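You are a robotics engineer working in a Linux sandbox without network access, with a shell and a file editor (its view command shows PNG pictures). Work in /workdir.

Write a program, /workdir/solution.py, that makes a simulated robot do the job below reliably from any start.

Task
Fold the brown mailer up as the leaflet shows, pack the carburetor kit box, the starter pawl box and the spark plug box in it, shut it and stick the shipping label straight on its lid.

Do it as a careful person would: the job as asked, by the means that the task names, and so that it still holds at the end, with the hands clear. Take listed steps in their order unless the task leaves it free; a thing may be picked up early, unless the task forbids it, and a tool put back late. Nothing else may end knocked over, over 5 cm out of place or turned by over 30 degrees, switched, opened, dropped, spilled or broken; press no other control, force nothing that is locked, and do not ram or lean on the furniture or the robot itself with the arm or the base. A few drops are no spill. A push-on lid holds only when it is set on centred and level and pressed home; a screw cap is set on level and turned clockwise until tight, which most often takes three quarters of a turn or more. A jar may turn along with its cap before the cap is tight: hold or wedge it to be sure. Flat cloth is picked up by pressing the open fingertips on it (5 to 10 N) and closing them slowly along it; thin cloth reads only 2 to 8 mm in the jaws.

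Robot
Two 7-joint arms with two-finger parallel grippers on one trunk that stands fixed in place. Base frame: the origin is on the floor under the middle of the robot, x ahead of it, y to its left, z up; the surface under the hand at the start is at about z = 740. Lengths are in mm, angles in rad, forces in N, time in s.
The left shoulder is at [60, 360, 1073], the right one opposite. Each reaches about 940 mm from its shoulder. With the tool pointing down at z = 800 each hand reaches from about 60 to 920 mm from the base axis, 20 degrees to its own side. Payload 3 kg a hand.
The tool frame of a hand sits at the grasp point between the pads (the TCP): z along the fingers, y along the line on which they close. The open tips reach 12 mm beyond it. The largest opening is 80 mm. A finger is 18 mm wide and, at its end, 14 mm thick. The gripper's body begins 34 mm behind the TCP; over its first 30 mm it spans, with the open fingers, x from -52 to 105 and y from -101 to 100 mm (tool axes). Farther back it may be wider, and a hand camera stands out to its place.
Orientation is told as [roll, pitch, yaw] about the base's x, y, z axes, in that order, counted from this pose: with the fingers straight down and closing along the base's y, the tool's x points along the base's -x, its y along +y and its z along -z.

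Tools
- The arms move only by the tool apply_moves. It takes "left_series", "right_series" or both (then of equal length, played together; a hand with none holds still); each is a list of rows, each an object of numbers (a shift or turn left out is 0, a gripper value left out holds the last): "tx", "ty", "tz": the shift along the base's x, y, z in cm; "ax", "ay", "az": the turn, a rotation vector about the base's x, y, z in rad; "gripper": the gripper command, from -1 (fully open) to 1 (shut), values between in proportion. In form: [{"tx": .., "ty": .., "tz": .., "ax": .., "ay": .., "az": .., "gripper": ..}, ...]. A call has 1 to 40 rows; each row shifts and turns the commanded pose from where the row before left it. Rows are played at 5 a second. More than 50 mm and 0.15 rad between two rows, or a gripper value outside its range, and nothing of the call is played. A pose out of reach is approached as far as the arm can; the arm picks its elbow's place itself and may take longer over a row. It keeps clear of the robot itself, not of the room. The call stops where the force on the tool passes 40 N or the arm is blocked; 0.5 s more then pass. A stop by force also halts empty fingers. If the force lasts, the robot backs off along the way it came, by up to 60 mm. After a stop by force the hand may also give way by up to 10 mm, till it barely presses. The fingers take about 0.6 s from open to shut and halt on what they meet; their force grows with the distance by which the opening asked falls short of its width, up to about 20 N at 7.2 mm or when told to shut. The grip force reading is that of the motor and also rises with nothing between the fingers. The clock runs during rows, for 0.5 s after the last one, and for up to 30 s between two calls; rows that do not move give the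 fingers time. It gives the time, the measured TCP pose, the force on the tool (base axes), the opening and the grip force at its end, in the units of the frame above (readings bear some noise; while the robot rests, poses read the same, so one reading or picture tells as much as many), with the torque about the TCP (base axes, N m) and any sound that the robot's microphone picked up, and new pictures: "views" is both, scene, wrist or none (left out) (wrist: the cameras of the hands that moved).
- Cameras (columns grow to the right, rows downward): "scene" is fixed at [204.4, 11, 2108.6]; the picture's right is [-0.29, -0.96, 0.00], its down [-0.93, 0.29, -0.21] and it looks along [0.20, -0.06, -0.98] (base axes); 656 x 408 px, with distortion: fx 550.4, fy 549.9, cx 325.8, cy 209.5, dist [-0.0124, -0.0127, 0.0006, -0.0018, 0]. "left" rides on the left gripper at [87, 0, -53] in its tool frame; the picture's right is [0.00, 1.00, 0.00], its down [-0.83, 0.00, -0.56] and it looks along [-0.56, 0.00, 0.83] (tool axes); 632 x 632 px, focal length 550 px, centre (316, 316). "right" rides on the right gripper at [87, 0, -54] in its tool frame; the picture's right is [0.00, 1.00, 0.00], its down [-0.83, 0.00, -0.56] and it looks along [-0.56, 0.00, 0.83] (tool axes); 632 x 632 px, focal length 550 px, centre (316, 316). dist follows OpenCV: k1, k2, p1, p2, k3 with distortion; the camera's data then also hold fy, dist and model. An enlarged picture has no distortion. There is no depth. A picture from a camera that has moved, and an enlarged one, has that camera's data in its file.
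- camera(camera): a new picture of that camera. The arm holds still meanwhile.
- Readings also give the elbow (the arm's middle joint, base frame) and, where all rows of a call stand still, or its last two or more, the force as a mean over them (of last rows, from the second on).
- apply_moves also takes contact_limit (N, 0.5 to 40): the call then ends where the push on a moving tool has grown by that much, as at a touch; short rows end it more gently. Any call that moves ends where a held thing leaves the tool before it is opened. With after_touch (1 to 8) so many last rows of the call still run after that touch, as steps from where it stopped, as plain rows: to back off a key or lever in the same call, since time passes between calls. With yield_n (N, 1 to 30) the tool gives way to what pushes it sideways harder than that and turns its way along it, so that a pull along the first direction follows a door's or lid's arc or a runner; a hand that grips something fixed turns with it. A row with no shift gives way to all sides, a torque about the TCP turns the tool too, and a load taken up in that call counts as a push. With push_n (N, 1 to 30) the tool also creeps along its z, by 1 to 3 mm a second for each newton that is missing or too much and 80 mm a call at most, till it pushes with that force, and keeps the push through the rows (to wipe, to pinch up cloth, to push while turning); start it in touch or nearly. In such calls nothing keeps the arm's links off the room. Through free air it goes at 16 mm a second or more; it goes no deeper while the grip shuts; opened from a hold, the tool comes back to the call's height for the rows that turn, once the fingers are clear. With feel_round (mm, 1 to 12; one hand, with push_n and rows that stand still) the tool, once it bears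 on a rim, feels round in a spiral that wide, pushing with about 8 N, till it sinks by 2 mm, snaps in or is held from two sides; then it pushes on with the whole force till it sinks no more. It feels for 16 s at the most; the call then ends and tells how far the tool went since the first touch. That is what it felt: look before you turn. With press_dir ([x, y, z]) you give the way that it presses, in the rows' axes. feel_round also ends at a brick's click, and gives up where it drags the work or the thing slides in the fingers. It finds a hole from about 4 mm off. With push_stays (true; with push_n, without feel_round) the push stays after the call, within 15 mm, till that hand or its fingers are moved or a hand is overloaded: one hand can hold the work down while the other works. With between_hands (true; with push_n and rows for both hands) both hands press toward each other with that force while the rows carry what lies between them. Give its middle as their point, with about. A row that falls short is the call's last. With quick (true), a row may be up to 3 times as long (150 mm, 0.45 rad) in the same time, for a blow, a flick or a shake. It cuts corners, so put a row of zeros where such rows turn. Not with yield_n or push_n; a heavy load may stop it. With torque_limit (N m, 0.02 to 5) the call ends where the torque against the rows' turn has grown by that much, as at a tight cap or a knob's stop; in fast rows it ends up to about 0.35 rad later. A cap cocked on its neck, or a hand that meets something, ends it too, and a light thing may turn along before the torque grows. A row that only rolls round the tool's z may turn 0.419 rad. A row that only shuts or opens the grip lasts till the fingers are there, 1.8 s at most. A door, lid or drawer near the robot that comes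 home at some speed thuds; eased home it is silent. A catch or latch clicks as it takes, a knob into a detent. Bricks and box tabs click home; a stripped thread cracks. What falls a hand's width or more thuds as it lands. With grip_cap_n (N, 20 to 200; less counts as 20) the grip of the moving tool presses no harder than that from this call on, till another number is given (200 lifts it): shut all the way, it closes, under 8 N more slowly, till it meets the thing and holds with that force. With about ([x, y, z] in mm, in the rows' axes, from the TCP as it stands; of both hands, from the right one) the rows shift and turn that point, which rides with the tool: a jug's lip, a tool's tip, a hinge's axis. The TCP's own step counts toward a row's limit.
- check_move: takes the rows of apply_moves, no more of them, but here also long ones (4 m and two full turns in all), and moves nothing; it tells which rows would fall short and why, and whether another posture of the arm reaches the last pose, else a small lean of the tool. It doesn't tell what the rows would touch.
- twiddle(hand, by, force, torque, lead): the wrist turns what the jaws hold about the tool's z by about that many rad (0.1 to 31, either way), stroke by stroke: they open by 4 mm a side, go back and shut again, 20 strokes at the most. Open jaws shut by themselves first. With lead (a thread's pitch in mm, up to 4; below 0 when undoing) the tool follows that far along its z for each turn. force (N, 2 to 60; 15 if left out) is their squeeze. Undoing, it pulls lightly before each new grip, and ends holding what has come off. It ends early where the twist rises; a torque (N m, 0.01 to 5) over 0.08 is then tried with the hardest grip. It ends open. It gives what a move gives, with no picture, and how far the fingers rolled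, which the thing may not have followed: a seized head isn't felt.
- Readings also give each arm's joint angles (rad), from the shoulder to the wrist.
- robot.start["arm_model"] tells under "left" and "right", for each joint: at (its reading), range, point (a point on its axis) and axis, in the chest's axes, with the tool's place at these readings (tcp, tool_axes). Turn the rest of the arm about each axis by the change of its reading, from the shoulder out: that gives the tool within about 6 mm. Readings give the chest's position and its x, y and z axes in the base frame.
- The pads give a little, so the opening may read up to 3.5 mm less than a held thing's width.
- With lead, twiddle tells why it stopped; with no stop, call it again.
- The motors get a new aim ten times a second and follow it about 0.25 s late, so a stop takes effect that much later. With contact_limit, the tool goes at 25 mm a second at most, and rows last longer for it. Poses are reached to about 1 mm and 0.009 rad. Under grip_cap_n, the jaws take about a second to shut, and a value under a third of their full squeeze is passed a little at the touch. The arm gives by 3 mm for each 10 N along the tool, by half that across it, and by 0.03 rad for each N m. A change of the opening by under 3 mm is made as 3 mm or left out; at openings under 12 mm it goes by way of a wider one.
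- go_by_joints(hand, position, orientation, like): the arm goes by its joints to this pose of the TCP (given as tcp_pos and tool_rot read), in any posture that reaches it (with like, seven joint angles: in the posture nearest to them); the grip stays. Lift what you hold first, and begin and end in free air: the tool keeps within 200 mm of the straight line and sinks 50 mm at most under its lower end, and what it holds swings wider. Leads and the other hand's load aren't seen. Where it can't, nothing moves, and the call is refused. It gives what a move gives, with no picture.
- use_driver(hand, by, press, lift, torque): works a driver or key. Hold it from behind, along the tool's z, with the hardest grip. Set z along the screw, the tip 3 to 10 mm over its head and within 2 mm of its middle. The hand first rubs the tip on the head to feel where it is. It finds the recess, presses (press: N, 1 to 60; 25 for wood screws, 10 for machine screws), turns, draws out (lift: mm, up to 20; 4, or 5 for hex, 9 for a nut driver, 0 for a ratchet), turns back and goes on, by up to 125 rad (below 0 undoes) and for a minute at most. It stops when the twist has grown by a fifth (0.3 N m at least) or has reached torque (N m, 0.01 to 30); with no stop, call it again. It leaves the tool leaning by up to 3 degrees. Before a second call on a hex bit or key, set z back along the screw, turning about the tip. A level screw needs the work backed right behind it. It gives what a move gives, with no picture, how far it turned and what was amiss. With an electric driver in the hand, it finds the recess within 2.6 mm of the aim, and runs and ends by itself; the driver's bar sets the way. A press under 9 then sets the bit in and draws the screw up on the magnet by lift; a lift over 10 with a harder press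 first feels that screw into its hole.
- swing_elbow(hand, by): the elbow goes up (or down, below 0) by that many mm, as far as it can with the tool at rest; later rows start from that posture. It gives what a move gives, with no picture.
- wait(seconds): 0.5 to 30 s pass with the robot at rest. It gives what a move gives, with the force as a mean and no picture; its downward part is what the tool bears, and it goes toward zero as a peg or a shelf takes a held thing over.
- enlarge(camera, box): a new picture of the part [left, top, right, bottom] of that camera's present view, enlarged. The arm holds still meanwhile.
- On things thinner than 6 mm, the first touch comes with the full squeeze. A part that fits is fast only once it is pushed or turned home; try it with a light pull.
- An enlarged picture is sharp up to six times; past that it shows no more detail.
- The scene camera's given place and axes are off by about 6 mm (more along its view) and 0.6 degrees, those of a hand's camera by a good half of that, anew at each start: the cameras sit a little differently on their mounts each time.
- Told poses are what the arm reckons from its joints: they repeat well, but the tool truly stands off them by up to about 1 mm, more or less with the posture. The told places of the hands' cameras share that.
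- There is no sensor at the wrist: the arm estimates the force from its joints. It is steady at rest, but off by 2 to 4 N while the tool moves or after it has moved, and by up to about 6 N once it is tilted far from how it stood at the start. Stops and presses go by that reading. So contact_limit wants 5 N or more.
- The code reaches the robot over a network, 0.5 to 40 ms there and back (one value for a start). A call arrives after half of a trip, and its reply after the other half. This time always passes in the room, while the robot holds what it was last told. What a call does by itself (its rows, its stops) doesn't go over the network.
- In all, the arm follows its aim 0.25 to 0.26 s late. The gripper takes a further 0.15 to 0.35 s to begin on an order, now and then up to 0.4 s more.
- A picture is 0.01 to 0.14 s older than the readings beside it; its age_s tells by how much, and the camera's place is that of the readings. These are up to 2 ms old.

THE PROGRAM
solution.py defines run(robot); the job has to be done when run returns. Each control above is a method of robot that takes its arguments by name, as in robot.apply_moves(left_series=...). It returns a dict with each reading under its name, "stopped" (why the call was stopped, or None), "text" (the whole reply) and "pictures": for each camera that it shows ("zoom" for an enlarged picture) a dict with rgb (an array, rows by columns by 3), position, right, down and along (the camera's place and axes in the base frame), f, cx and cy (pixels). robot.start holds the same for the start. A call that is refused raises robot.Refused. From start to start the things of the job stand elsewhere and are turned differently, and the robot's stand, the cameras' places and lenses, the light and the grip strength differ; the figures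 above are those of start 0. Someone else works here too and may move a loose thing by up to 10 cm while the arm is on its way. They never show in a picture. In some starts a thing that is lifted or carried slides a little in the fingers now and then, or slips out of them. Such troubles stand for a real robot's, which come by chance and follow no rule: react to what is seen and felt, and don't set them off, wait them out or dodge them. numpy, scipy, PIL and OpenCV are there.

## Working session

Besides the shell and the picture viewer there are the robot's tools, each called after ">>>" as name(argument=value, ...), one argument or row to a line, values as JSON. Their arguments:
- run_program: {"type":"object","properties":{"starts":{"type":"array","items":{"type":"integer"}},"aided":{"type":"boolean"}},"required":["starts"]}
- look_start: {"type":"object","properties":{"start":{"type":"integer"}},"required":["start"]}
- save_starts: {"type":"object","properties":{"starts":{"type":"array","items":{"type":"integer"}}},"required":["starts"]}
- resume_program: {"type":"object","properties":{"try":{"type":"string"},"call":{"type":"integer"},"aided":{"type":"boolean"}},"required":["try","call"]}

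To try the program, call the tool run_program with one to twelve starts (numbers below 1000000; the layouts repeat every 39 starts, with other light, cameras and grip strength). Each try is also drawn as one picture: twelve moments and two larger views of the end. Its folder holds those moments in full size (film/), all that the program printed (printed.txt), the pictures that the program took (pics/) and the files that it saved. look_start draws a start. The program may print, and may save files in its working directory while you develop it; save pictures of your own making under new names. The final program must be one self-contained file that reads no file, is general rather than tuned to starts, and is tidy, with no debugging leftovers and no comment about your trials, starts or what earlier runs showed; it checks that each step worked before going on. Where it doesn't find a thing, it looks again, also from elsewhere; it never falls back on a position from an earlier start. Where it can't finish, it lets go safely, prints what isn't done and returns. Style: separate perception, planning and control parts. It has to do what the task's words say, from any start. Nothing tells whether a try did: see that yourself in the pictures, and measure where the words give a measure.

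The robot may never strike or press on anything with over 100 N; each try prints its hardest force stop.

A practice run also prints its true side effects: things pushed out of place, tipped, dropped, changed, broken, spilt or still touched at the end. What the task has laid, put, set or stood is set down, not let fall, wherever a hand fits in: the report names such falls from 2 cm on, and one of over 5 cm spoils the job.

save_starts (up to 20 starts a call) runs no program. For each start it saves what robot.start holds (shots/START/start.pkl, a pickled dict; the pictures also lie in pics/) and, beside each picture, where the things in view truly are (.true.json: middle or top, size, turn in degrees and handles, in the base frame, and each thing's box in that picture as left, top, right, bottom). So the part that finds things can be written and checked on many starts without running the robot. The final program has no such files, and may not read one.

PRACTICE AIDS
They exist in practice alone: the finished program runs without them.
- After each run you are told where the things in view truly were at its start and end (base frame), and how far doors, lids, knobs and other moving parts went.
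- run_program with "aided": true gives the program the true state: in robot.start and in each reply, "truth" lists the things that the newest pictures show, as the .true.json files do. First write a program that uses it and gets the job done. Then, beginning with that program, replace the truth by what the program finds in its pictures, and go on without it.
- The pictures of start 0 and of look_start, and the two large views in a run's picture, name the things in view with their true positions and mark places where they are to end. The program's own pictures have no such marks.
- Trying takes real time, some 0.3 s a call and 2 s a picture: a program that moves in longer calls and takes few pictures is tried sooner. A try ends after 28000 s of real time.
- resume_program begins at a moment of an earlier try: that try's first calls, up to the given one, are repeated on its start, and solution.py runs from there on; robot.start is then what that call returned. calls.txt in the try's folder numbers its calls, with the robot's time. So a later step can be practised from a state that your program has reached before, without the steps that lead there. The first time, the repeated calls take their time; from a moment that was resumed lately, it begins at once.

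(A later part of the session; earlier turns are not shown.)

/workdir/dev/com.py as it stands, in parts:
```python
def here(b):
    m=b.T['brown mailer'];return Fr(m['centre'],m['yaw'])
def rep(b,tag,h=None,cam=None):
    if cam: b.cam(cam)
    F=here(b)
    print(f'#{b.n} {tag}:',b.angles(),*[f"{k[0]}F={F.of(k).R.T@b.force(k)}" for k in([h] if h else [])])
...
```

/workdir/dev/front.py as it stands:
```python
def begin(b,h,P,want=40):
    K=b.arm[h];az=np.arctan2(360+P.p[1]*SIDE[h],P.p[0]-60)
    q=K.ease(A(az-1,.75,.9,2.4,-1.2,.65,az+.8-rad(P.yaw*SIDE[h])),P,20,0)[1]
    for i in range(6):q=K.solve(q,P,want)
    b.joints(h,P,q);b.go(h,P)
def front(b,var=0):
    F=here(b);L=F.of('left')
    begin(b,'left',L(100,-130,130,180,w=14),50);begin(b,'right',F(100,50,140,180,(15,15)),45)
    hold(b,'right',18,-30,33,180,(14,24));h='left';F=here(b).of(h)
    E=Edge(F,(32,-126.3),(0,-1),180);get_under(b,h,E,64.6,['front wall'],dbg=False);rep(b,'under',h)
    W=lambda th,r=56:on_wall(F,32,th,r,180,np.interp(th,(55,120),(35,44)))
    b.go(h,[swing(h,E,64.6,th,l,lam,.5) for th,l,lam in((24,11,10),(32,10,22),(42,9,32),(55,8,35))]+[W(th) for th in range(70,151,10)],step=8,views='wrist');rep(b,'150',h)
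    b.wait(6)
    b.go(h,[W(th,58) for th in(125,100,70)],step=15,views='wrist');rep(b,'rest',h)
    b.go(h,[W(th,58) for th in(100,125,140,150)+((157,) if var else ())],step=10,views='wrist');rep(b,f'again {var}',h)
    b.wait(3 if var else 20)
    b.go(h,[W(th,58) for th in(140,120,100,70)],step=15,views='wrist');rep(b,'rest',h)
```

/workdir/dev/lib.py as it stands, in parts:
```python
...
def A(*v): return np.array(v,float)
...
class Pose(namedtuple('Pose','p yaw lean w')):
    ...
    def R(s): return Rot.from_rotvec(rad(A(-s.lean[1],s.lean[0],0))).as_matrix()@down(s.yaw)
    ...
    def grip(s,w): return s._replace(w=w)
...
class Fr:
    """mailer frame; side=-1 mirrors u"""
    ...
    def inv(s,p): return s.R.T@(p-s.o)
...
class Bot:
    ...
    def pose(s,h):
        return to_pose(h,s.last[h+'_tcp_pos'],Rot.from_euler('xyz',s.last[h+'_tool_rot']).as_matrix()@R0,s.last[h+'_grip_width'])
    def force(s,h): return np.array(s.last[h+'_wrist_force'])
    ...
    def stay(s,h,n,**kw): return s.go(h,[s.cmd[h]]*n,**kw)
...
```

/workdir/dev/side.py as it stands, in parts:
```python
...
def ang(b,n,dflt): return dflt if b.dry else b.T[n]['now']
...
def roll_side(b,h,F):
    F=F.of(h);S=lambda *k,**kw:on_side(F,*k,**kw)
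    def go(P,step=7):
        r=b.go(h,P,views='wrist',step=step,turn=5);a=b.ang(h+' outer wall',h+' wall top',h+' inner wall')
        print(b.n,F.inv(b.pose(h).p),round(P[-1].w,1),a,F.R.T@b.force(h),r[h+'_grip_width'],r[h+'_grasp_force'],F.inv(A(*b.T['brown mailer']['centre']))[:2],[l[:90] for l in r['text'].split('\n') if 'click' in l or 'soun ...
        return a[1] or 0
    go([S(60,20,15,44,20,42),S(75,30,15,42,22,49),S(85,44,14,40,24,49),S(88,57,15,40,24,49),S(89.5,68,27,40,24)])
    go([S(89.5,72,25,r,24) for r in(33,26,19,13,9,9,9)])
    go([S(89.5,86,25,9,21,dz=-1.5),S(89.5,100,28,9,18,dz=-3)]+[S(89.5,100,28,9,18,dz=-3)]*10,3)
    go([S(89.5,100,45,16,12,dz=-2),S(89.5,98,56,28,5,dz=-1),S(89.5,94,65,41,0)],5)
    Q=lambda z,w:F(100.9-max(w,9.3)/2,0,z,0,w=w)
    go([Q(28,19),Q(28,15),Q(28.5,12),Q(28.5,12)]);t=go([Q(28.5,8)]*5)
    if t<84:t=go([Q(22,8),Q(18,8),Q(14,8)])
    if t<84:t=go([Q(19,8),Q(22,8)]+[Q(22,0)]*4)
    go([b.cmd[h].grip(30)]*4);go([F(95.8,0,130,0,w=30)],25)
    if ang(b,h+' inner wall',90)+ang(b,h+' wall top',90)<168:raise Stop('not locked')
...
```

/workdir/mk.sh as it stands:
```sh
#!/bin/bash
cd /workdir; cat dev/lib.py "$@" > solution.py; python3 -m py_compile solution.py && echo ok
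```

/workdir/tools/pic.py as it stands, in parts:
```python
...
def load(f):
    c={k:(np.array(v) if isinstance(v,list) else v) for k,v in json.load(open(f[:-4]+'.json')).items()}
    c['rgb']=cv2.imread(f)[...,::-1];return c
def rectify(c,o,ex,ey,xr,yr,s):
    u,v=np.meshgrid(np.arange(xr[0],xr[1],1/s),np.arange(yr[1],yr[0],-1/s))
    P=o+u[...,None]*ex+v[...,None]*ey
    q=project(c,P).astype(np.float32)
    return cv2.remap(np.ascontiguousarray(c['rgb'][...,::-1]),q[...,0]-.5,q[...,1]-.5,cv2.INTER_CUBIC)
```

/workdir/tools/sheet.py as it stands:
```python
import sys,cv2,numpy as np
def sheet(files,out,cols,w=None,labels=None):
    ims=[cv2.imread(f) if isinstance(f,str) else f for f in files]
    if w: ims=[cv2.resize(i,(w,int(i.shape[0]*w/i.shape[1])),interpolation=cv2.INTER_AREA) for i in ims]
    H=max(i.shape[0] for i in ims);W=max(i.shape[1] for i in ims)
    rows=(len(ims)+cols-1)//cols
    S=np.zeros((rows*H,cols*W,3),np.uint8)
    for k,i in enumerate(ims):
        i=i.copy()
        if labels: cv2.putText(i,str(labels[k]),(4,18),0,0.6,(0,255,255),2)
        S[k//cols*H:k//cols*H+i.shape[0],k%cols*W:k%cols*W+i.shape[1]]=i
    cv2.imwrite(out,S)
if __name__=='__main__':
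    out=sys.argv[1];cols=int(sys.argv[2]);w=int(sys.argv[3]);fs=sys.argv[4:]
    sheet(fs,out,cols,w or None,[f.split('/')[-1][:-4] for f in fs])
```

>>> resume_program(
  try="054_start24",
  call=150,
  aided=true,
)

```text
start 24: the program ran to its end; ended at 407 s after 22 calls; force stops 1, the hardest at 40 N; side effects: po box front is still touched; po box right side is still touched; po box right inner is still touched; picture: runs/061_start24/film.png
truly, at the start (base frame, mm): brown mailer middle [501.0, -9.0, 741.0], turned -89.0 degrees; carburetor kit box middle [618.0, 336.0, 748.0], turned 94.0 degrees; brown mailer inside top [505.0, -9.0, 743.0], turned -89.0 degrees; starter pawl box middle [731.0, 319.0, 748.0], turned 43.0 degrees; spark plug box middle [448.0, 355.0, 751.0], turned -173.0 degrees; shipping label middle [490.0, -388.0, 815.0], turned -67.0 degrees; brown mailer right outer wall middle [504.0, -140.0, 741.0], turned to 0.0 degrees (shut 90.0, open 0.0); brown mailer right back ear middle [596.0, -130.0, 741.0], turned to 0.0 degrees (shut 90.0, open 0.0); brown mailer right wall top middle [505.0, -176.0, 741.0], turned to 0.0 degrees (shut 90.0, open 0.0); brown mailer left inner wall middle [496.0, 193.0, 741.0], turned to 0.0 degrees (shut 90.0, open 0.0); brown mailer right inner wall middle [505.0, -211.0, 741.0], turned to 0.0 degrees (shut 90.0, open 0.0); brown mailer back wall middle [595.0, -7.0, 741.0], turned to -0.0 degrees (shut 90.0, open 0.0); brown mailer left wall top middle [497.0, 158.0, 741.0], turned to 0.0 degrees (shut 90.0, open 0.0); brown mailer right lid wing middle [691.0, -116.0, 741.0], turned to 0.0 degrees (shut 90.0, open 0.0); brown mailer front wall middle [407.0, -11.0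, 741.0], turned to 0.0 degrees (shut 90.0, open 0.0); brown mailer left outer wall middle [498.0, 122.0, 741.0], turned to 0.0 degrees (shut 90.0, open 0.0)
truly, at the end (base frame, mm): brown mailer middle [431.0, 76.0, 742.0], turned -89.0 degrees; carburetor kit box middle [618.0, 336.0, 748.0], turned 94.0 degrees; starter pawl box middle [731.0, 319.0, 748.0], turned 43.0 degrees; spark plug box middle [448.0, 355.0, 751.0], turned -173.0 degrees; shipping label middle [490.0, -388.0, 815.0], turned -67.0 degrees; brown mailer right inner wall middle [432.0, -15.0, 777.0], turned to 109.6 degrees (shut 90.0, open 0.0); brown mailer right outer wall middle [432.0, -22.0, 774.0], turned to 89.9 degrees (shut 90.0, open 0.0); brown mailer right wall top middle [432.0, -19.0, 808.0], turned to 69.3 degrees (shut 90.0, open 0.0); brown mailer right front ear middle [395.0, -20.0, 775.0], turned to 89.6 degrees (shut 90.0, open 0.0); brown mailer left front ear middle [393.0, 170.0, 775.0], turned to 89.5 degrees (shut 90.0, open 0.0); brown mailer front wall middle [366.0, 75.0, 774.0], turned to 85.2 degrees (shut 90.0, open 0.0); brown mailer right back ear middle [525.0, -45.0, 742.0], turned to 0.2 degrees (shut 90.0, open 0.0); brown mailer left outer wall middle [429.0, 207.0, 742.0], turned to 0.4 degrees (shut 90.0, open 0.0); brown mailer left wall top middle [428.0, 243.0, 742.0], turned to 0.2 degrees (shut 90.0, open 0.0); brown mailer back wall middle [525.0, 77.0, 742.0], turned to -0.0 degrees (shut 90.0, open 0.0); brown mailer left inner wall middle [428.0, 278.0, 742.0], turned to 0.2 degrees (shut 90.0, open 0.0)
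truly, parts that move: brown mailer right outer wall turns from 90 (shut) to 0 (open) degrees: 0 at the start, 0 to 91.3 on the way, 89.9 at the end; brown mailer right back ear turns from 90 (shut) to 0 (open) degrees: 0 at the start, 0 to 0.2 on the way, 0.2 at the end; brown mailer right wall top turns from 90 (shut) to 0 (open) degrees: 0 at the start, 0 to 97.5 on the way, 69.3 at the end; brown mailer left inner wall turns from 90 (shut) to 0 (open) degrees: 0 at the start, 0 to 0.2 on the way, 0.2 at the end; brown mailer right inner wall turns from 90 (shut) to 0 (open) degrees: 0 at the start, 0 to 109.6 on the way, 109.6 at the end; brown mailer back wall turns from 90 (shut) to 0 (open) degrees: -0 at the start, -0 to -0 on the way, -0 at the end; brown mailer left wall top turns from 90 (shut) to 0 (open) degrees: 0 at the start, 0 to 0.2 on the way, 0.2 at the end; brown mailer right lid wing turns from 90 (shut) to 0 (open) degrees: 0 at the start, 0 to 0 on the way, 0 at the end
#1 start: Lbe=1 Lfe=90 Rfe=89 Rinner=1 Router=39 Rtop=1 | [430.0, 75.0, 742.0] -90.0 t0
   LIMIT left [356.4 189.6 876.6] [ 1.3 -0.3 -0.9  3.   0.1  0.1 -1.3]
   LIMIT left [356.8 174.6 871.6] [ 1.2 -0.2 -0.6  3.   0.7  0.1 -1.7]
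   LIMIT left [357.4 152.1 864.1] [-1.5  0.2  1.9  3.   0.1  0.  -1.2]
   refused left [357.7 144.6 861.6] [-1.3  0.7  1.4  2.8 -1.4  0.4 -0.1] [ 423.8 -158.   808.9]
   POSTURE left 13 [-1.3  0.2  1.8  3.   0.   0.  -1.1]
#12 pinched 2.9: Lfe=90 Rfe=89 Rinner=1 Router=39 Rtop=1 front=85 | [431.0, 76.0, 742.0] -89.0 t0 lF=[-0.1  0.1  1.1]
14 [83.1  0.3 68.7] 53.5 [91.3, 78.7, 11.0] [ 2.8 -1.7  3. ] 53.5 0.1 [-1.  1.] []
15 [98.4 -0.  77.5] 19.9 [87.0, 80.3, 5.8] [ 1.3 -1.7  3.2] 19.7 0.8 [-1.  0.] []
   (left the tool) stopped in row 10 (right hand)
17 [96.8 -0.1 68. ] 18.2 [88.4, 96.2, 39.0] [-1.9 -0.4  4.9] 18.5 2.5 [-1.  0.] []
18 [89.8  0.1 40. ] 25.4 [89.1, 97.5, 62.4] [-1.6  0.4  2.6] 26.2 0.9 [-0. -1.] []
19 [93.6 -0.1 40.5] 12 [89.0, 82.1, 85.7] [-4.9 -1.6  2.8] 17.5 24.4 [ 1. -1.] []
20 [95.6  0.3 41.6] 8 [89.8, 69.5, 108.8] [-2.7 -1.6  6.1] 10.1 11.0 [0. 0.] []
#21 t=406.8 R p=[434.1 -19.5 776. ] e=[1.4 0.7 9.8] F=[-0.3  0.   1. ] w=10.1 q=[ 0.   0.6  0.6  2.3 -0.8  0.5  1.3] STOP stopped in row 3 (right hand): the force on the tool passed its limit at 40 N (the readings are from after the stop); the commanded pose is 
ENDED stopped in row 3 (right hand): the force on the tool passed its limit at 40 N (the readings are from after the stop); the commanded pose is now the measured one
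```

```bash
cd /workdir; tail -4 runs/061_start24/calls.txt; python3 - <<'E'
s=open('dev/side.py').read()
a=s.index("    go([Q(28,19)");b=s.index("    go([b.cmd[h].grip(30)]")
s=s[:a]+'''    go([Q(28,19),Q(28,15),Q(28.5,12),Q(28.5,12)]);t=go([Q(28.5,0)]*5)
    if t<84:t=go([Q(24,0),Q(21,0),Q(19,0),Q(17,0)])
    if t<84:t=go([Q(19,7)]*5)
    if t<84:t=go([Q(17,7),Q(15,7)])
    if t<84:t=go([Q(17,12)]*5)
'''+s[b:]
open('dev/side.py','w').write(s)
E
cat > dev/job.py <<'E'
def job(b):
    F=Fr((431,76),-89.3);b.T['brown mailer']=dict(centre=[431,76,741],yaw=-89);h='right'
    def go(P,step=7):
        r=b.go(h,P,views='wrist',step=step,turn=5);a=b.ang(h+' outer wall',h+' wall top',h+' inner wall')
        print(b.n,F.inv(b.pose(h).p),round(P[-1].w,1),a,F.R.T@b.force(h),r[h+'_grip_width'],r[h+'_grasp_force'],F.inv(A(*b.T['brown mailer']['centre']))[:2],[l[:90] for l in r['text'].split('\n') if 'click' in l or 'sound' in l])
        return a[1] or 0
    Q=lambda z,w:F(100.9-max(w,9.3)/2,0,z,0,w=w);b.cmd[h]=Q(28.5,8)
    t=go([Q(28.5,0)]*5)
    if t<84:t=go([Q(24,0),Q(21,0),Q(19,0),Q(17,0)])
    if t<84:t=go([Q(19,7)]*5)
    if t<84:t=go([Q(17,7),Q(15,7)])
    if t<84:t=go([Q(17,12)]*5)
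    go([b.cmd[h].grip(30)]*4);go([F(95.8,0,130,0,w=30)],25)
E
./mk.sh dev/com.py dev/front.py dev/ears.py dev/side.py dev/close.py dev/job.py
```

```text
168 402.5 s apply_moves
169 404.0 s apply_moves
170 405.5 s apply_moves
171 406.8 s apply_moves
ok
```

>>> resume_program(
  try="061_start24",
  call=170,
  aided=true,
)

```text
start 24: the program ran to its end; ended at 419 s after 7 calls; force stops 0; side effects: po box front is still touched; picture: runs/062_start24/film.png
truly, at the start (base frame, mm): brown mailer middle [501.0, -9.0, 741.0], turned -89.0 degrees; carburetor kit box middle [618.0, 336.0, 748.0], turned 94.0 degrees; brown mailer inside top [505.0, -9.0, 743.0], turned -89.0 degrees; starter pawl box middle [731.0, 319.0, 748.0], turned 43.0 degrees; spark plug box middle [448.0, 355.0, 751.0], turned -173.0 degrees; shipping label middle [490.0, -388.0, 815.0], turned -67.0 degrees; brown mailer right outer wall middle [504.0, -140.0, 741.0], turned to 0.0 degrees (shut 90.0, open 0.0); brown mailer right back ear middle [596.0, -130.0, 741.0], turned to 0.0 degrees (shut 90.0, open 0.0); brown mailer right wall top middle [505.0, -176.0, 741.0], turned to 0.0 degrees (shut 90.0, open 0.0); brown mailer left inner wall middle [496.0, 193.0, 741.0], turned to 0.0 degrees (shut 90.0, open 0.0); brown mailer right inner wall middle [505.0, -211.0, 741.0], turned to 0.0 degrees (shut 90.0, open 0.0); brown mailer back wall middle [595.0, -7.0, 741.0], turned to -0.0 degrees (shut 90.0, open 0.0); brown mailer left wall top middle [497.0, 158.0, 741.0], turned to 0.0 degrees (shut 90.0, open 0.0); brown mailer right lid wing middle [691.0, -116.0, 741.0], turned to 0.0 degrees (shut 90.0, open 0.0); brown mailer front wall middle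 [407.0, -11.0, 741.0], turned to 0.0 degrees (shut 90.0, open 0.0); brown mailer left outer wall middle [498.0, 122.0, 741.0], turned to 0.0 degrees (shut 90.0, open 0.0)
truly, at the end (base frame, mm): brown mailer middle [430.0, 76.0, 742.0], turned -89.0 degrees; carburetor kit box middle [618.0, 336.0, 748.0], turned 94.0 degrees; brown mailer inside top [434.0, 76.0, 743.0], turned -89.0 degrees; starter pawl box middle [731.0, 319.0, 748.0], turned 43.0 degrees; spark plug box middle [448.0, 355.0, 751.0], turned -173.0 degrees; shipping label middle [490.0, -388.0, 815.0], turned -67.0 degrees; brown mailer left front ear middle [392.0, 171.0, 775.0], turned to 89.5 degrees (shut 90.0, open 0.0); brown mailer front wall middle [366.0, 75.0, 774.0], turned to 86.1 degrees (shut 90.0, open 0.0); brown mailer right wall top middle [431.0, -19.0, 807.0], turned to 89.5 degrees (shut 90.0, open 0.0); brown mailer left outer wall middle [428.0, 207.0, 742.0], turned to 0.5 degrees (shut 90.0, open 0.0); brown mailer right inner wall middle [431.0, -15.0, 775.0], turned to 89.9 degrees (shut 90.0, open 0.0); brown mailer right outer wall middle [431.0, -22.0, 775.0], turned to 89.5 degrees (shut 90.0, open 0.0); brown mailer right front ear middle [395.0, -19.0, 775.0], turned to 89.5 degrees (shut 90.0, open 0.0); brown mailer left wall top middle [427.0, 243.0, 742.0], turned to 0.2 degrees (shut 90.0, open 0.0); brown mailer left inner wall middle [427.0, 279.0, 743.0], turned to 0.2 degrees (shut 90.0, open 0.0); brown mailer right back ear middle [524.0, -45.0, 742.0], turned to 0.2 degrees (shut 90.0, open 0.0)
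truly, parts that move: brown mailer right outer wall turns from 90 (shut) to 0 (open) degrees: 0 at the start, 0 to 91.1 on the way, 89.5 at the end; brown mailer right back ear turns from 90 (shut) to 0 (open) degrees: 0 at the start, 0 to 0.2 on the way, 0.2 at the end; brown mailer right wall top turns from 90 (shut) to 0 (open) degrees: 0 at the start, 0 to 98.2 on the way, 89.5 at the end; brown mailer left inner wall turns from 90 (shut) to 0 (open) degrees: 0 at the start, 0 to 0.2 on the way, 0.2 at the end; brown mailer right inner wall turns from 90 (shut) to 0 (open) degrees: 0 at the start, 0 to 112.4 on the way, 89.9 at the end; brown mailer back wall turns from 90 (shut) to 0 (open) degrees: -0 at the start, -0 to -0 on the way, -0 at the end; brown mailer left wall top turns from 90 (shut) to 0 (open) degrees: 0 at the start, 0 to 0.2 on the way, 0.2 at the end; brown mailer right lid wing turns from 90 (shut) to 0 (open) degrees: 0 at the start, 0 to 0 on the way, 0 at the end
1 [95.8  0.7 40.3] 0 [90.0, 67.6, 112.4] [-1.1 -0.2  2.1] 9.1 35.3 [-0. -1.] []
2 [95.6  0.8 40.1] 0 [90.3, 69.0, 111.0] [ 4.7 -7.3 34.4] 9.1 35.4 [-0. -1.] []
3 [95.4  1.3 34.8] 7 [89.7, 81.7, 98.6] [ 0.2 -2.5 15.8] 9.6 11.7 [-0. -1.] ['heard: click, click']
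4 [95.4  1.4 34.6] 7 [89.8, 82.4, 98.0] [ 1.9 -3.5 25.2] 9.6 11.7 [-0. -1.] []
5 [94.1  1.3 33.6] 12 [90.4, 89.6, 89.8] [ 1.7 -2.  16. ] 12.5 0.1 [-0. -1.] []
6 [94.4  1.2 33.8] 30 [89.5, 89.5, 89.9] [-0.2 -0.5  0.2] 30.5 0.1 [-0. -1.] []
7 [ 96.2   0.3 140.3] 30 [89.5, 89.5, 89.9] [-1.2 -0.6 -0.8] 30.5 0.0 [-0. -1.] []
```

```bash
cd /workdir; cat tools/pic.py tools/top.py; python3 tools/sheet.py v/a.png 3 656 $(for i in 0 1 5 6 9 12 18 19 22; do echo shots/$i/pics/000_scene.png; done)
```

```text
import sys,json,cv2,numpy as np
sys.path.insert(0,'/workdir/dev')
from lib import *
def load(f):
    c={k:(np.array(v) if isinstance(v,list) else v) for k,v in json.load(open(f[:-4]+'.json')).items()}
    c['rgb']=cv2.imread(f)[...,::-1];return c
def rectify(c,o,ex,ey,xr,yr,s):
    u,v=np.meshgrid(np.arange(xr[0],xr[1],1/s),np.arange(yr[1],yr[0],-1/s))
    P=o+u[...,None]*ex+v[...,None]*ey
    q=project(c,P).astype(np.float32)
    return cv2.remap(np.ascontiguousarray(c['rgb'][...,::-1]),q[...,0]-.5,q[...,1]-.5,cv2.INTER_CUBIC)
import sys;sys.path.insert(0,'/workdir/tools')
from pic import *
from sheet import sheet
ims=[];ns=[int(a) for a in sys.argv[1:]]
for n in ns:
    c=load(f'/workdir/shots/{n}/pics/000_scene.png');s=.33
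    im=rectify(c,A(0,0,740),-Y,X,(-600,600),(200,1100),s)
    for x in range(300,1100,100): cv2.line(im,(0,int((1100-x)*s)),(12 if x%500 else 400,int((1100-x)*s)),(0,255,255),1)
    cv2.line(im,(198,0),(198,300),(0,255,255),1)
    ims.append(im)
sheet(ims,'/workdir/v/a.png',4,None,ns)
```

View /workdir/v/a.png

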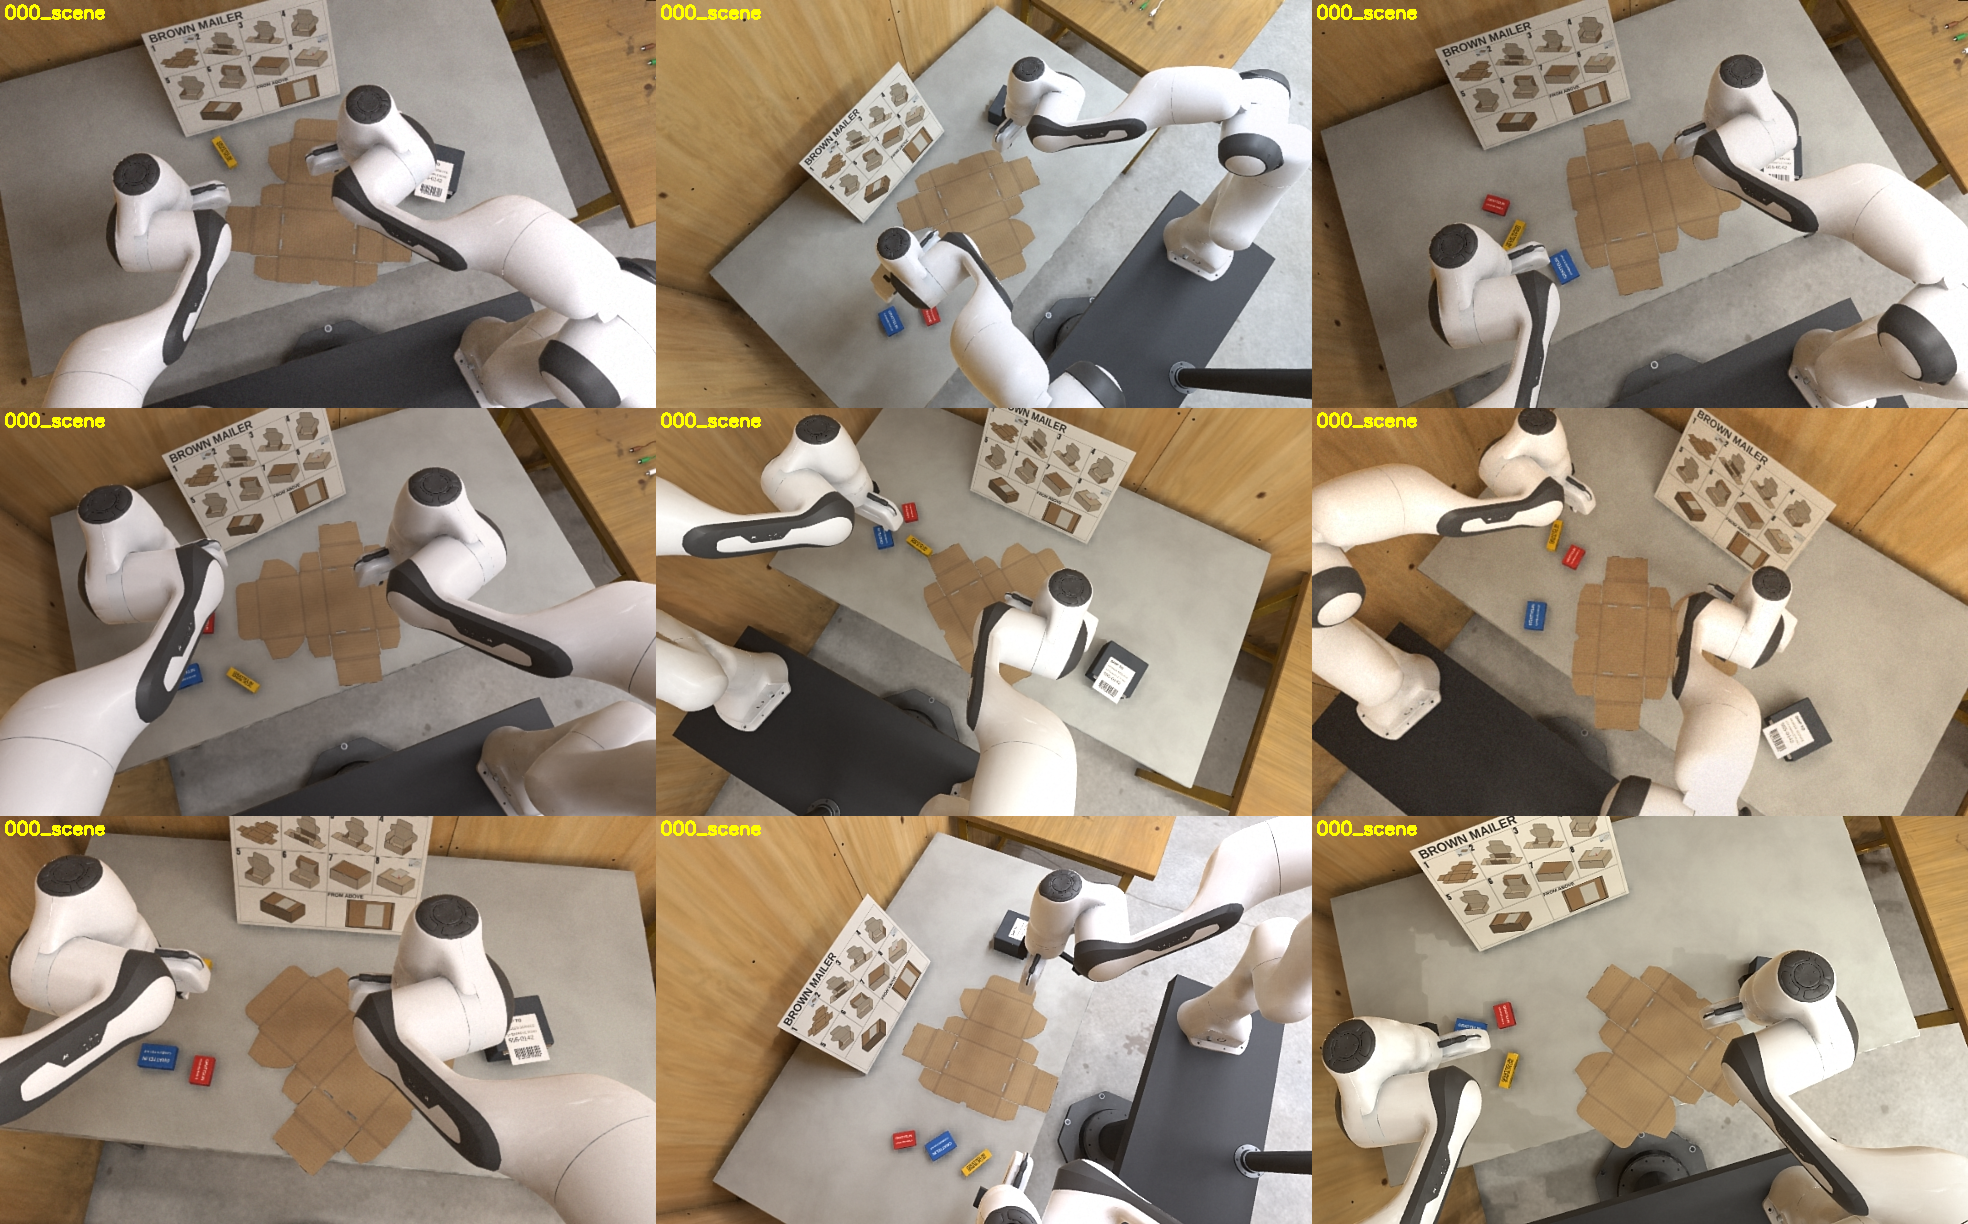

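```bash
cd /workdir; cat > tools/top2.py <<'E'
import sys;sys.path.insert(0,'/workdir/tools')
from pic import *
from sheet import sheet
ims=[];ns=[int(a) for a in sys.argv[1:]]
for n in ns:
    c=load(f'/workdir/shots/{n}/pics/000_scene.png');s=.25
    im=rectify(c,A(0,0,740),-Y,X,(-800,800),(100,1200),s)
    for x in range(200,1200,100): cv2.line(im,(0,int((1200-x)*s)),(10 if x%500 else 30,int((1200-x)*s)),(0,255,255),1)
    for y in range(-600,601,200): cv2.line(im,(int((800-y)*s),265),(int((800-y)*s),275),(0,255,255),1)
    ims.append(im)
sheet(ims,'/workdir/v/a.png',5,None,ns)
E
python3 tools/top2.py $(seq 0 19); python3 - <<'E'
import json,numpy as np
P=np.array([json.load(open(f'/workdir/shots/{n}/pics/000_scene.json'))['position'] for n in range(39)]);print(P.min(0),P.max(0),P.std(0))
import pickle
S=[pickle.load(open(f'/workdir/shots/{n}/start.pkl','rb')) for n in range(39)]
for k in('left_tcp_pos','right_tcp_pos','chest position'):
    P=np.array([s[k] for s in S]);print(k,P.min(0),P.max(0))
print([round(json.load(open(f'/workdir/shots/{n}/pics/000_scene.json'))['f']) for n in range(39)])
E
```

```text
[  99.1 -376.  1746.4] [ 519.8  359.5 2237.6] [114.59200077 162.18924738 150.39109899]
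left_tcp_pos [318.8 138.8 982.4] [ 636.1  690.1 1079.7]
right_tcp_pos [ 478.6 -310.   977.2] [ 676.4    5.2 1075.8]
chest position [-1.0000e-01 -2.0000e-01  1.0728e+03] [2.0000e-01 2.0000e-01 1.0733e+03]
[550, 447, 498, 550, 550, 550, 409, 466, 398, 374, 550, 550, 550, 427, 399, 468, 550, 457, 510, 349, 314, 462, 436, 355, 491, 366, 375, 467, 465, 463, 478, 550, 426, 416, 468, 390, 529, 318, 446]
```

View /workdir/v/a.png

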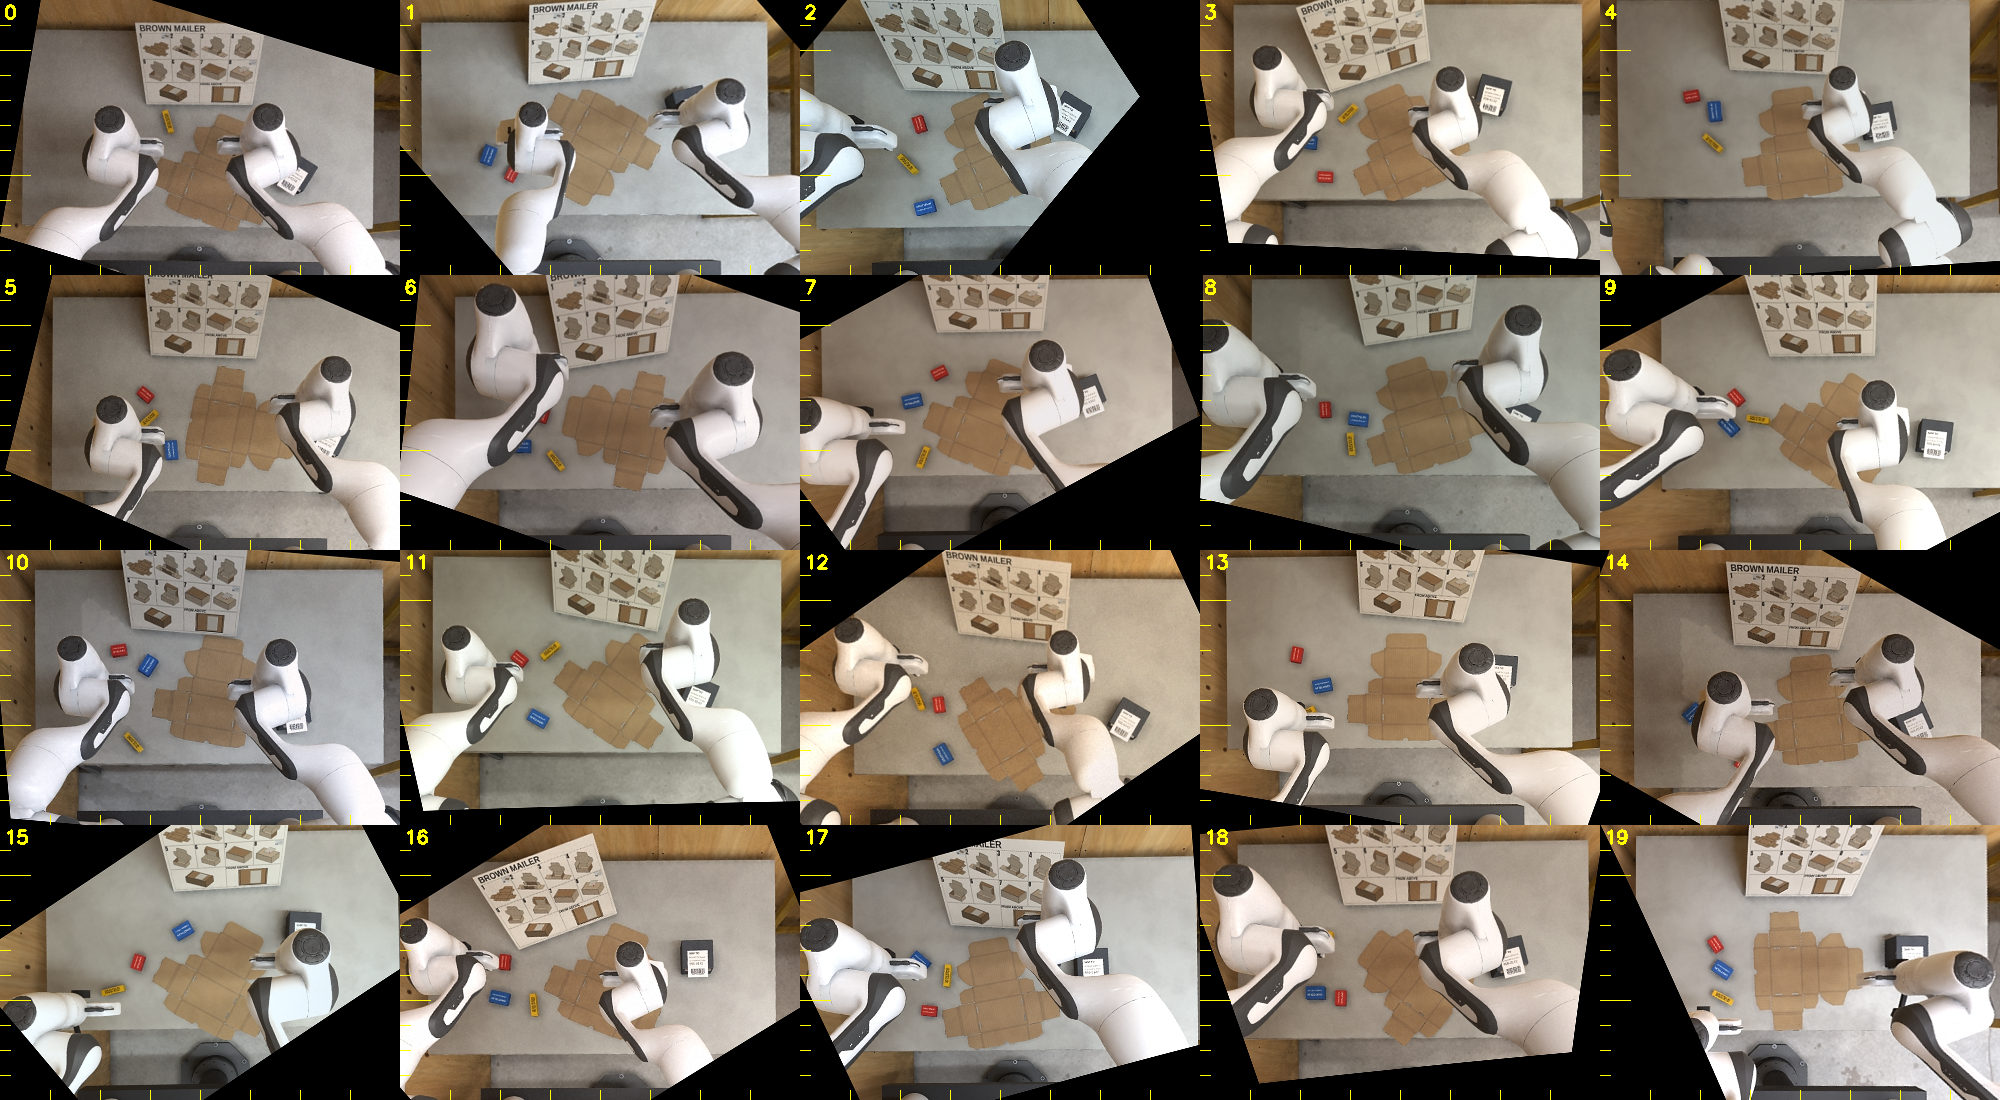

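```bash
cd /workdir; cat > dev/job.py <<'E'
def job(b):
    h='right';F=here(b);begin(b,h,F(0,0,60,0,w=80),55);b.go(h,F(0,0,12,0,w=80),step=16)
    kw=dict(push_n=6,press_dir=[0,0,-1]);b.stay(h,8,**kw);print(b.pose(h).p,b.force(h))
    P=b.cmd[h];b.go(h,P._replace(yaw=P.yaw+30),turn=6,views='wrist',**kw);rep(b,'twist 30, 6 N',h);print(b.last['right_wrist_torque'])
    kw['push_n']=15;b.stay(h,4,**kw);P=b.cmd[h];b.go(h,P._replace(yaw=P.yaw-30),turn=6,views='wrist',**kw);rep(b,'twist -30, 15 N',h);print(b.last['right_wrist_torque'])
    P=b.cmd[h];b.go(h,P+A(-30,0,0),step=6,views='wrist',**kw);rep(b,'drag -30',h)
    b.go(h,b.cmd[h]+25*Z);F=here(b);b.go(h,[F(201,0,25,90,w=80),F(201,0,8,90,w=80)],step=35)
    kw['push_n']=10;b.stay(h,8,**kw);P=b.cmd[h];b.go(h,P._replace(yaw=P.yaw-20),turn=5,views='wrist',**kw);rep(b,'inner wall twist -20, 10 N',h);print(b.last['right_wrist_torque'])
E
./mk.sh dev/com.py dev/front.py dev/job.py; python3 dev/dry.py 24 -v | tail -3 | cut -c1-200
```

```text
ok
#12 inner wall twist -20, 10 N:  | [501.0, -9.0, 741.0] -89.0 t0 rF=[0. 0. 0.]
[0.0, 0.0, 0.0]
dry done 12 calls {'right': [-0.96, 1.08, 1.13, 2.33, -1.47, 0.93, -0.02], 'left': [0.04, -0.38, 0.08, 2.71, 0.04, 0.82, 0.08]}
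```

>>> run_program(
  starts=[24],
  aided=true,
)

```text
start 24: the program ran to its end; ended at 20 s after 12 calls; force stops 0; side effects: po box right inner is still touched; picture: runs/063_start24/film.png
truly, at the start (base frame, mm): brown mailer middle [501.0, -9.0, 741.0], turned -89.0 degrees; carburetor kit box middle [618.0, 336.0, 748.0], turned 94.0 degrees; brown mailer inside top [505.0, -9.0, 743.0], turned -89.0 degrees; starter pawl box middle [731.0, 319.0, 748.0], turned 43.0 degrees; spark plug box middle [448.0, 355.0, 751.0], turned -173.0 degrees; shipping label middle [490.0, -388.0, 815.0], turned -67.0 degrees; brown mailer right outer wall middle [504.0, -140.0, 741.0], turned to 0.0 degrees (shut 90.0, open 0.0); brown mailer right back ear middle [596.0, -130.0, 741.0], turned to 0.0 degrees (shut 90.0, open 0.0); brown mailer right wall top middle [505.0, -176.0, 741.0], turned to 0.0 degrees (shut 90.0, open 0.0); brown mailer left inner wall middle [496.0, 193.0, 741.0], turned to 0.0 degrees (shut 90.0, open 0.0); brown mailer right inner wall middle [505.0, -211.0, 741.0], turned to 0.0 degrees (shut 90.0, open 0.0); brown mailer back wall middle [595.0, -7.0, 741.0], turned to -0.0 degrees (shut 90.0, open 0.0); brown mailer left wall top middle [497.0, 158.0, 741.0], turned to 0.0 degrees (shut 90.0, open 0.0); brown mailer right lid wing middle [691.0, -116.0, 741.0], turned to 0.0 degrees (shut 90.0, open 0.0); brown mailer front wall middle [407.0, -11.0, 741.0], turned to 0.0 degrees (shut 90.0, open 0.0); brown mailer left outer wall middle [498.0, 122.0, 741.0], turned to 0.0 degrees (shut 90.0, open 0.0)
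truly, at the end (base frame, mm): brown mailer middle [487.0, -13.0, 742.0], turned -96.0 degrees; carburetor kit box middle [618.0, 336.0, 748.0], turned 94.0 degrees; brown mailer inside top [491.0, -13.0, 743.0], turned -96.0 degrees; starter pawl box middle [731.0, 319.0, 748.0], turned 43.0 degrees; spark plug box middle [448.0, 355.0, 751.0], turned -173.0 degrees; shipping label middle [490.0, -388.0, 815.0], turned -67.0 degrees; brown mailer right inner wall middle [467.0, -214.0, 741.0], turned to 0.1 degrees (shut 90.0, open 0.0); brown mailer right wall top middle [470.0, -179.0, 741.0], turned to -0.0 degrees (shut 90.0, open 0.0); brown mailer right outer wall middle [474.0, -143.0, 741.0], turned to -0.0 degrees (shut 90.0, open 0.0); brown mailer right front ear middle [383.0, -125.0, 742.0], turned to 0.0 degrees (shut 90.0, open 0.0); brown mailer right back ear middle [567.0, -144.0, 742.0], turned to 0.0 degrees (shut 90.0, open 0.0); label feeder middle [520.0, -376.0, 777.0], turned -67.0 degrees; brown mailer right lid wing middle [662.0, -142.0, 742.0], turned to 0.0 degrees (shut 90.0, open 0.0); brown mailer front wall middle [394.0, -4.0, 742.0], turned to 0.0 degrees (shut 90.0, open 0.0); brown mailer back wall middle [581.0, -22.0, 742.0], turned to -0.0 degrees (shut 90.0, open 0.0); brown mailer lid middle [673.0, -32.0, 742.0], turned to 0.0 degrees (shut 90.0, open 0.0)
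truly, parts that move: brown mailer right outer wall turns from 90 (shut) to 0 (open) degrees: 0 at the start, 0 to 0 on the way, -0 at the end; brown mailer right back ear turns from 90 (shut) to 0 (open) degrees: 0 at the start, 0 to 0 on the way, 0 at the end; brown mailer right wall top turns from 90 (shut) to 0 (open) degrees: 0 at the start, 0 to 0 on the way, -0 at the end; brown mailer left inner wall turns from 90 (shut) to 0 (open) degrees: 0 at the start, 0 to 0 on the way, 0 at the end; brown mailer right inner wall turns from 90 (shut) to 0 (open) degrees: 0 at the start, 0 to 0.1 on the way, 0.1 at the end; brown mailer back wall turns from 90 (shut) to 0 (open) degrees: -0 at the start, -0 to -0 on the way, -0 at the end; brown mailer left wall top turns from 90 (shut) to 0 (open) degrees: 0 at the start, 0 to 0 on the way, 0 at the end; brown mailer right lid wing turns from 90 (shut) to 0 (open) degrees: 0 at the start, 0 to 0 on the way, 0 at the end
[500.8  -9.2 755. ] [-1.1 -1.7  5. ]
#5 twist 30, 6 N:  | [499.0, -11.0, 741.0] -86.0 t0 rF=[ 1.  -1.   6.8]
[0.09, 0.15, -0.46]
#7 twist -30, 15 N:  | [496.0, -10.0, 741.0] -90.0 t0 rF=[ 1.6  1.9 16.6]
[-0.05, 0.26, 0.64]
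#8 drag -30:  | [470.0, -10.0, 741.0] -91.0 t0 rF=[ 0.1  5.5 11.6]
#12 inner wall twist -20, 10 N:  | [487.0, -13.0, 742.0] -96.0 t0 rF=[-0.9  0.7 11.1]
[-0.23, 0.3, 0.06]
```

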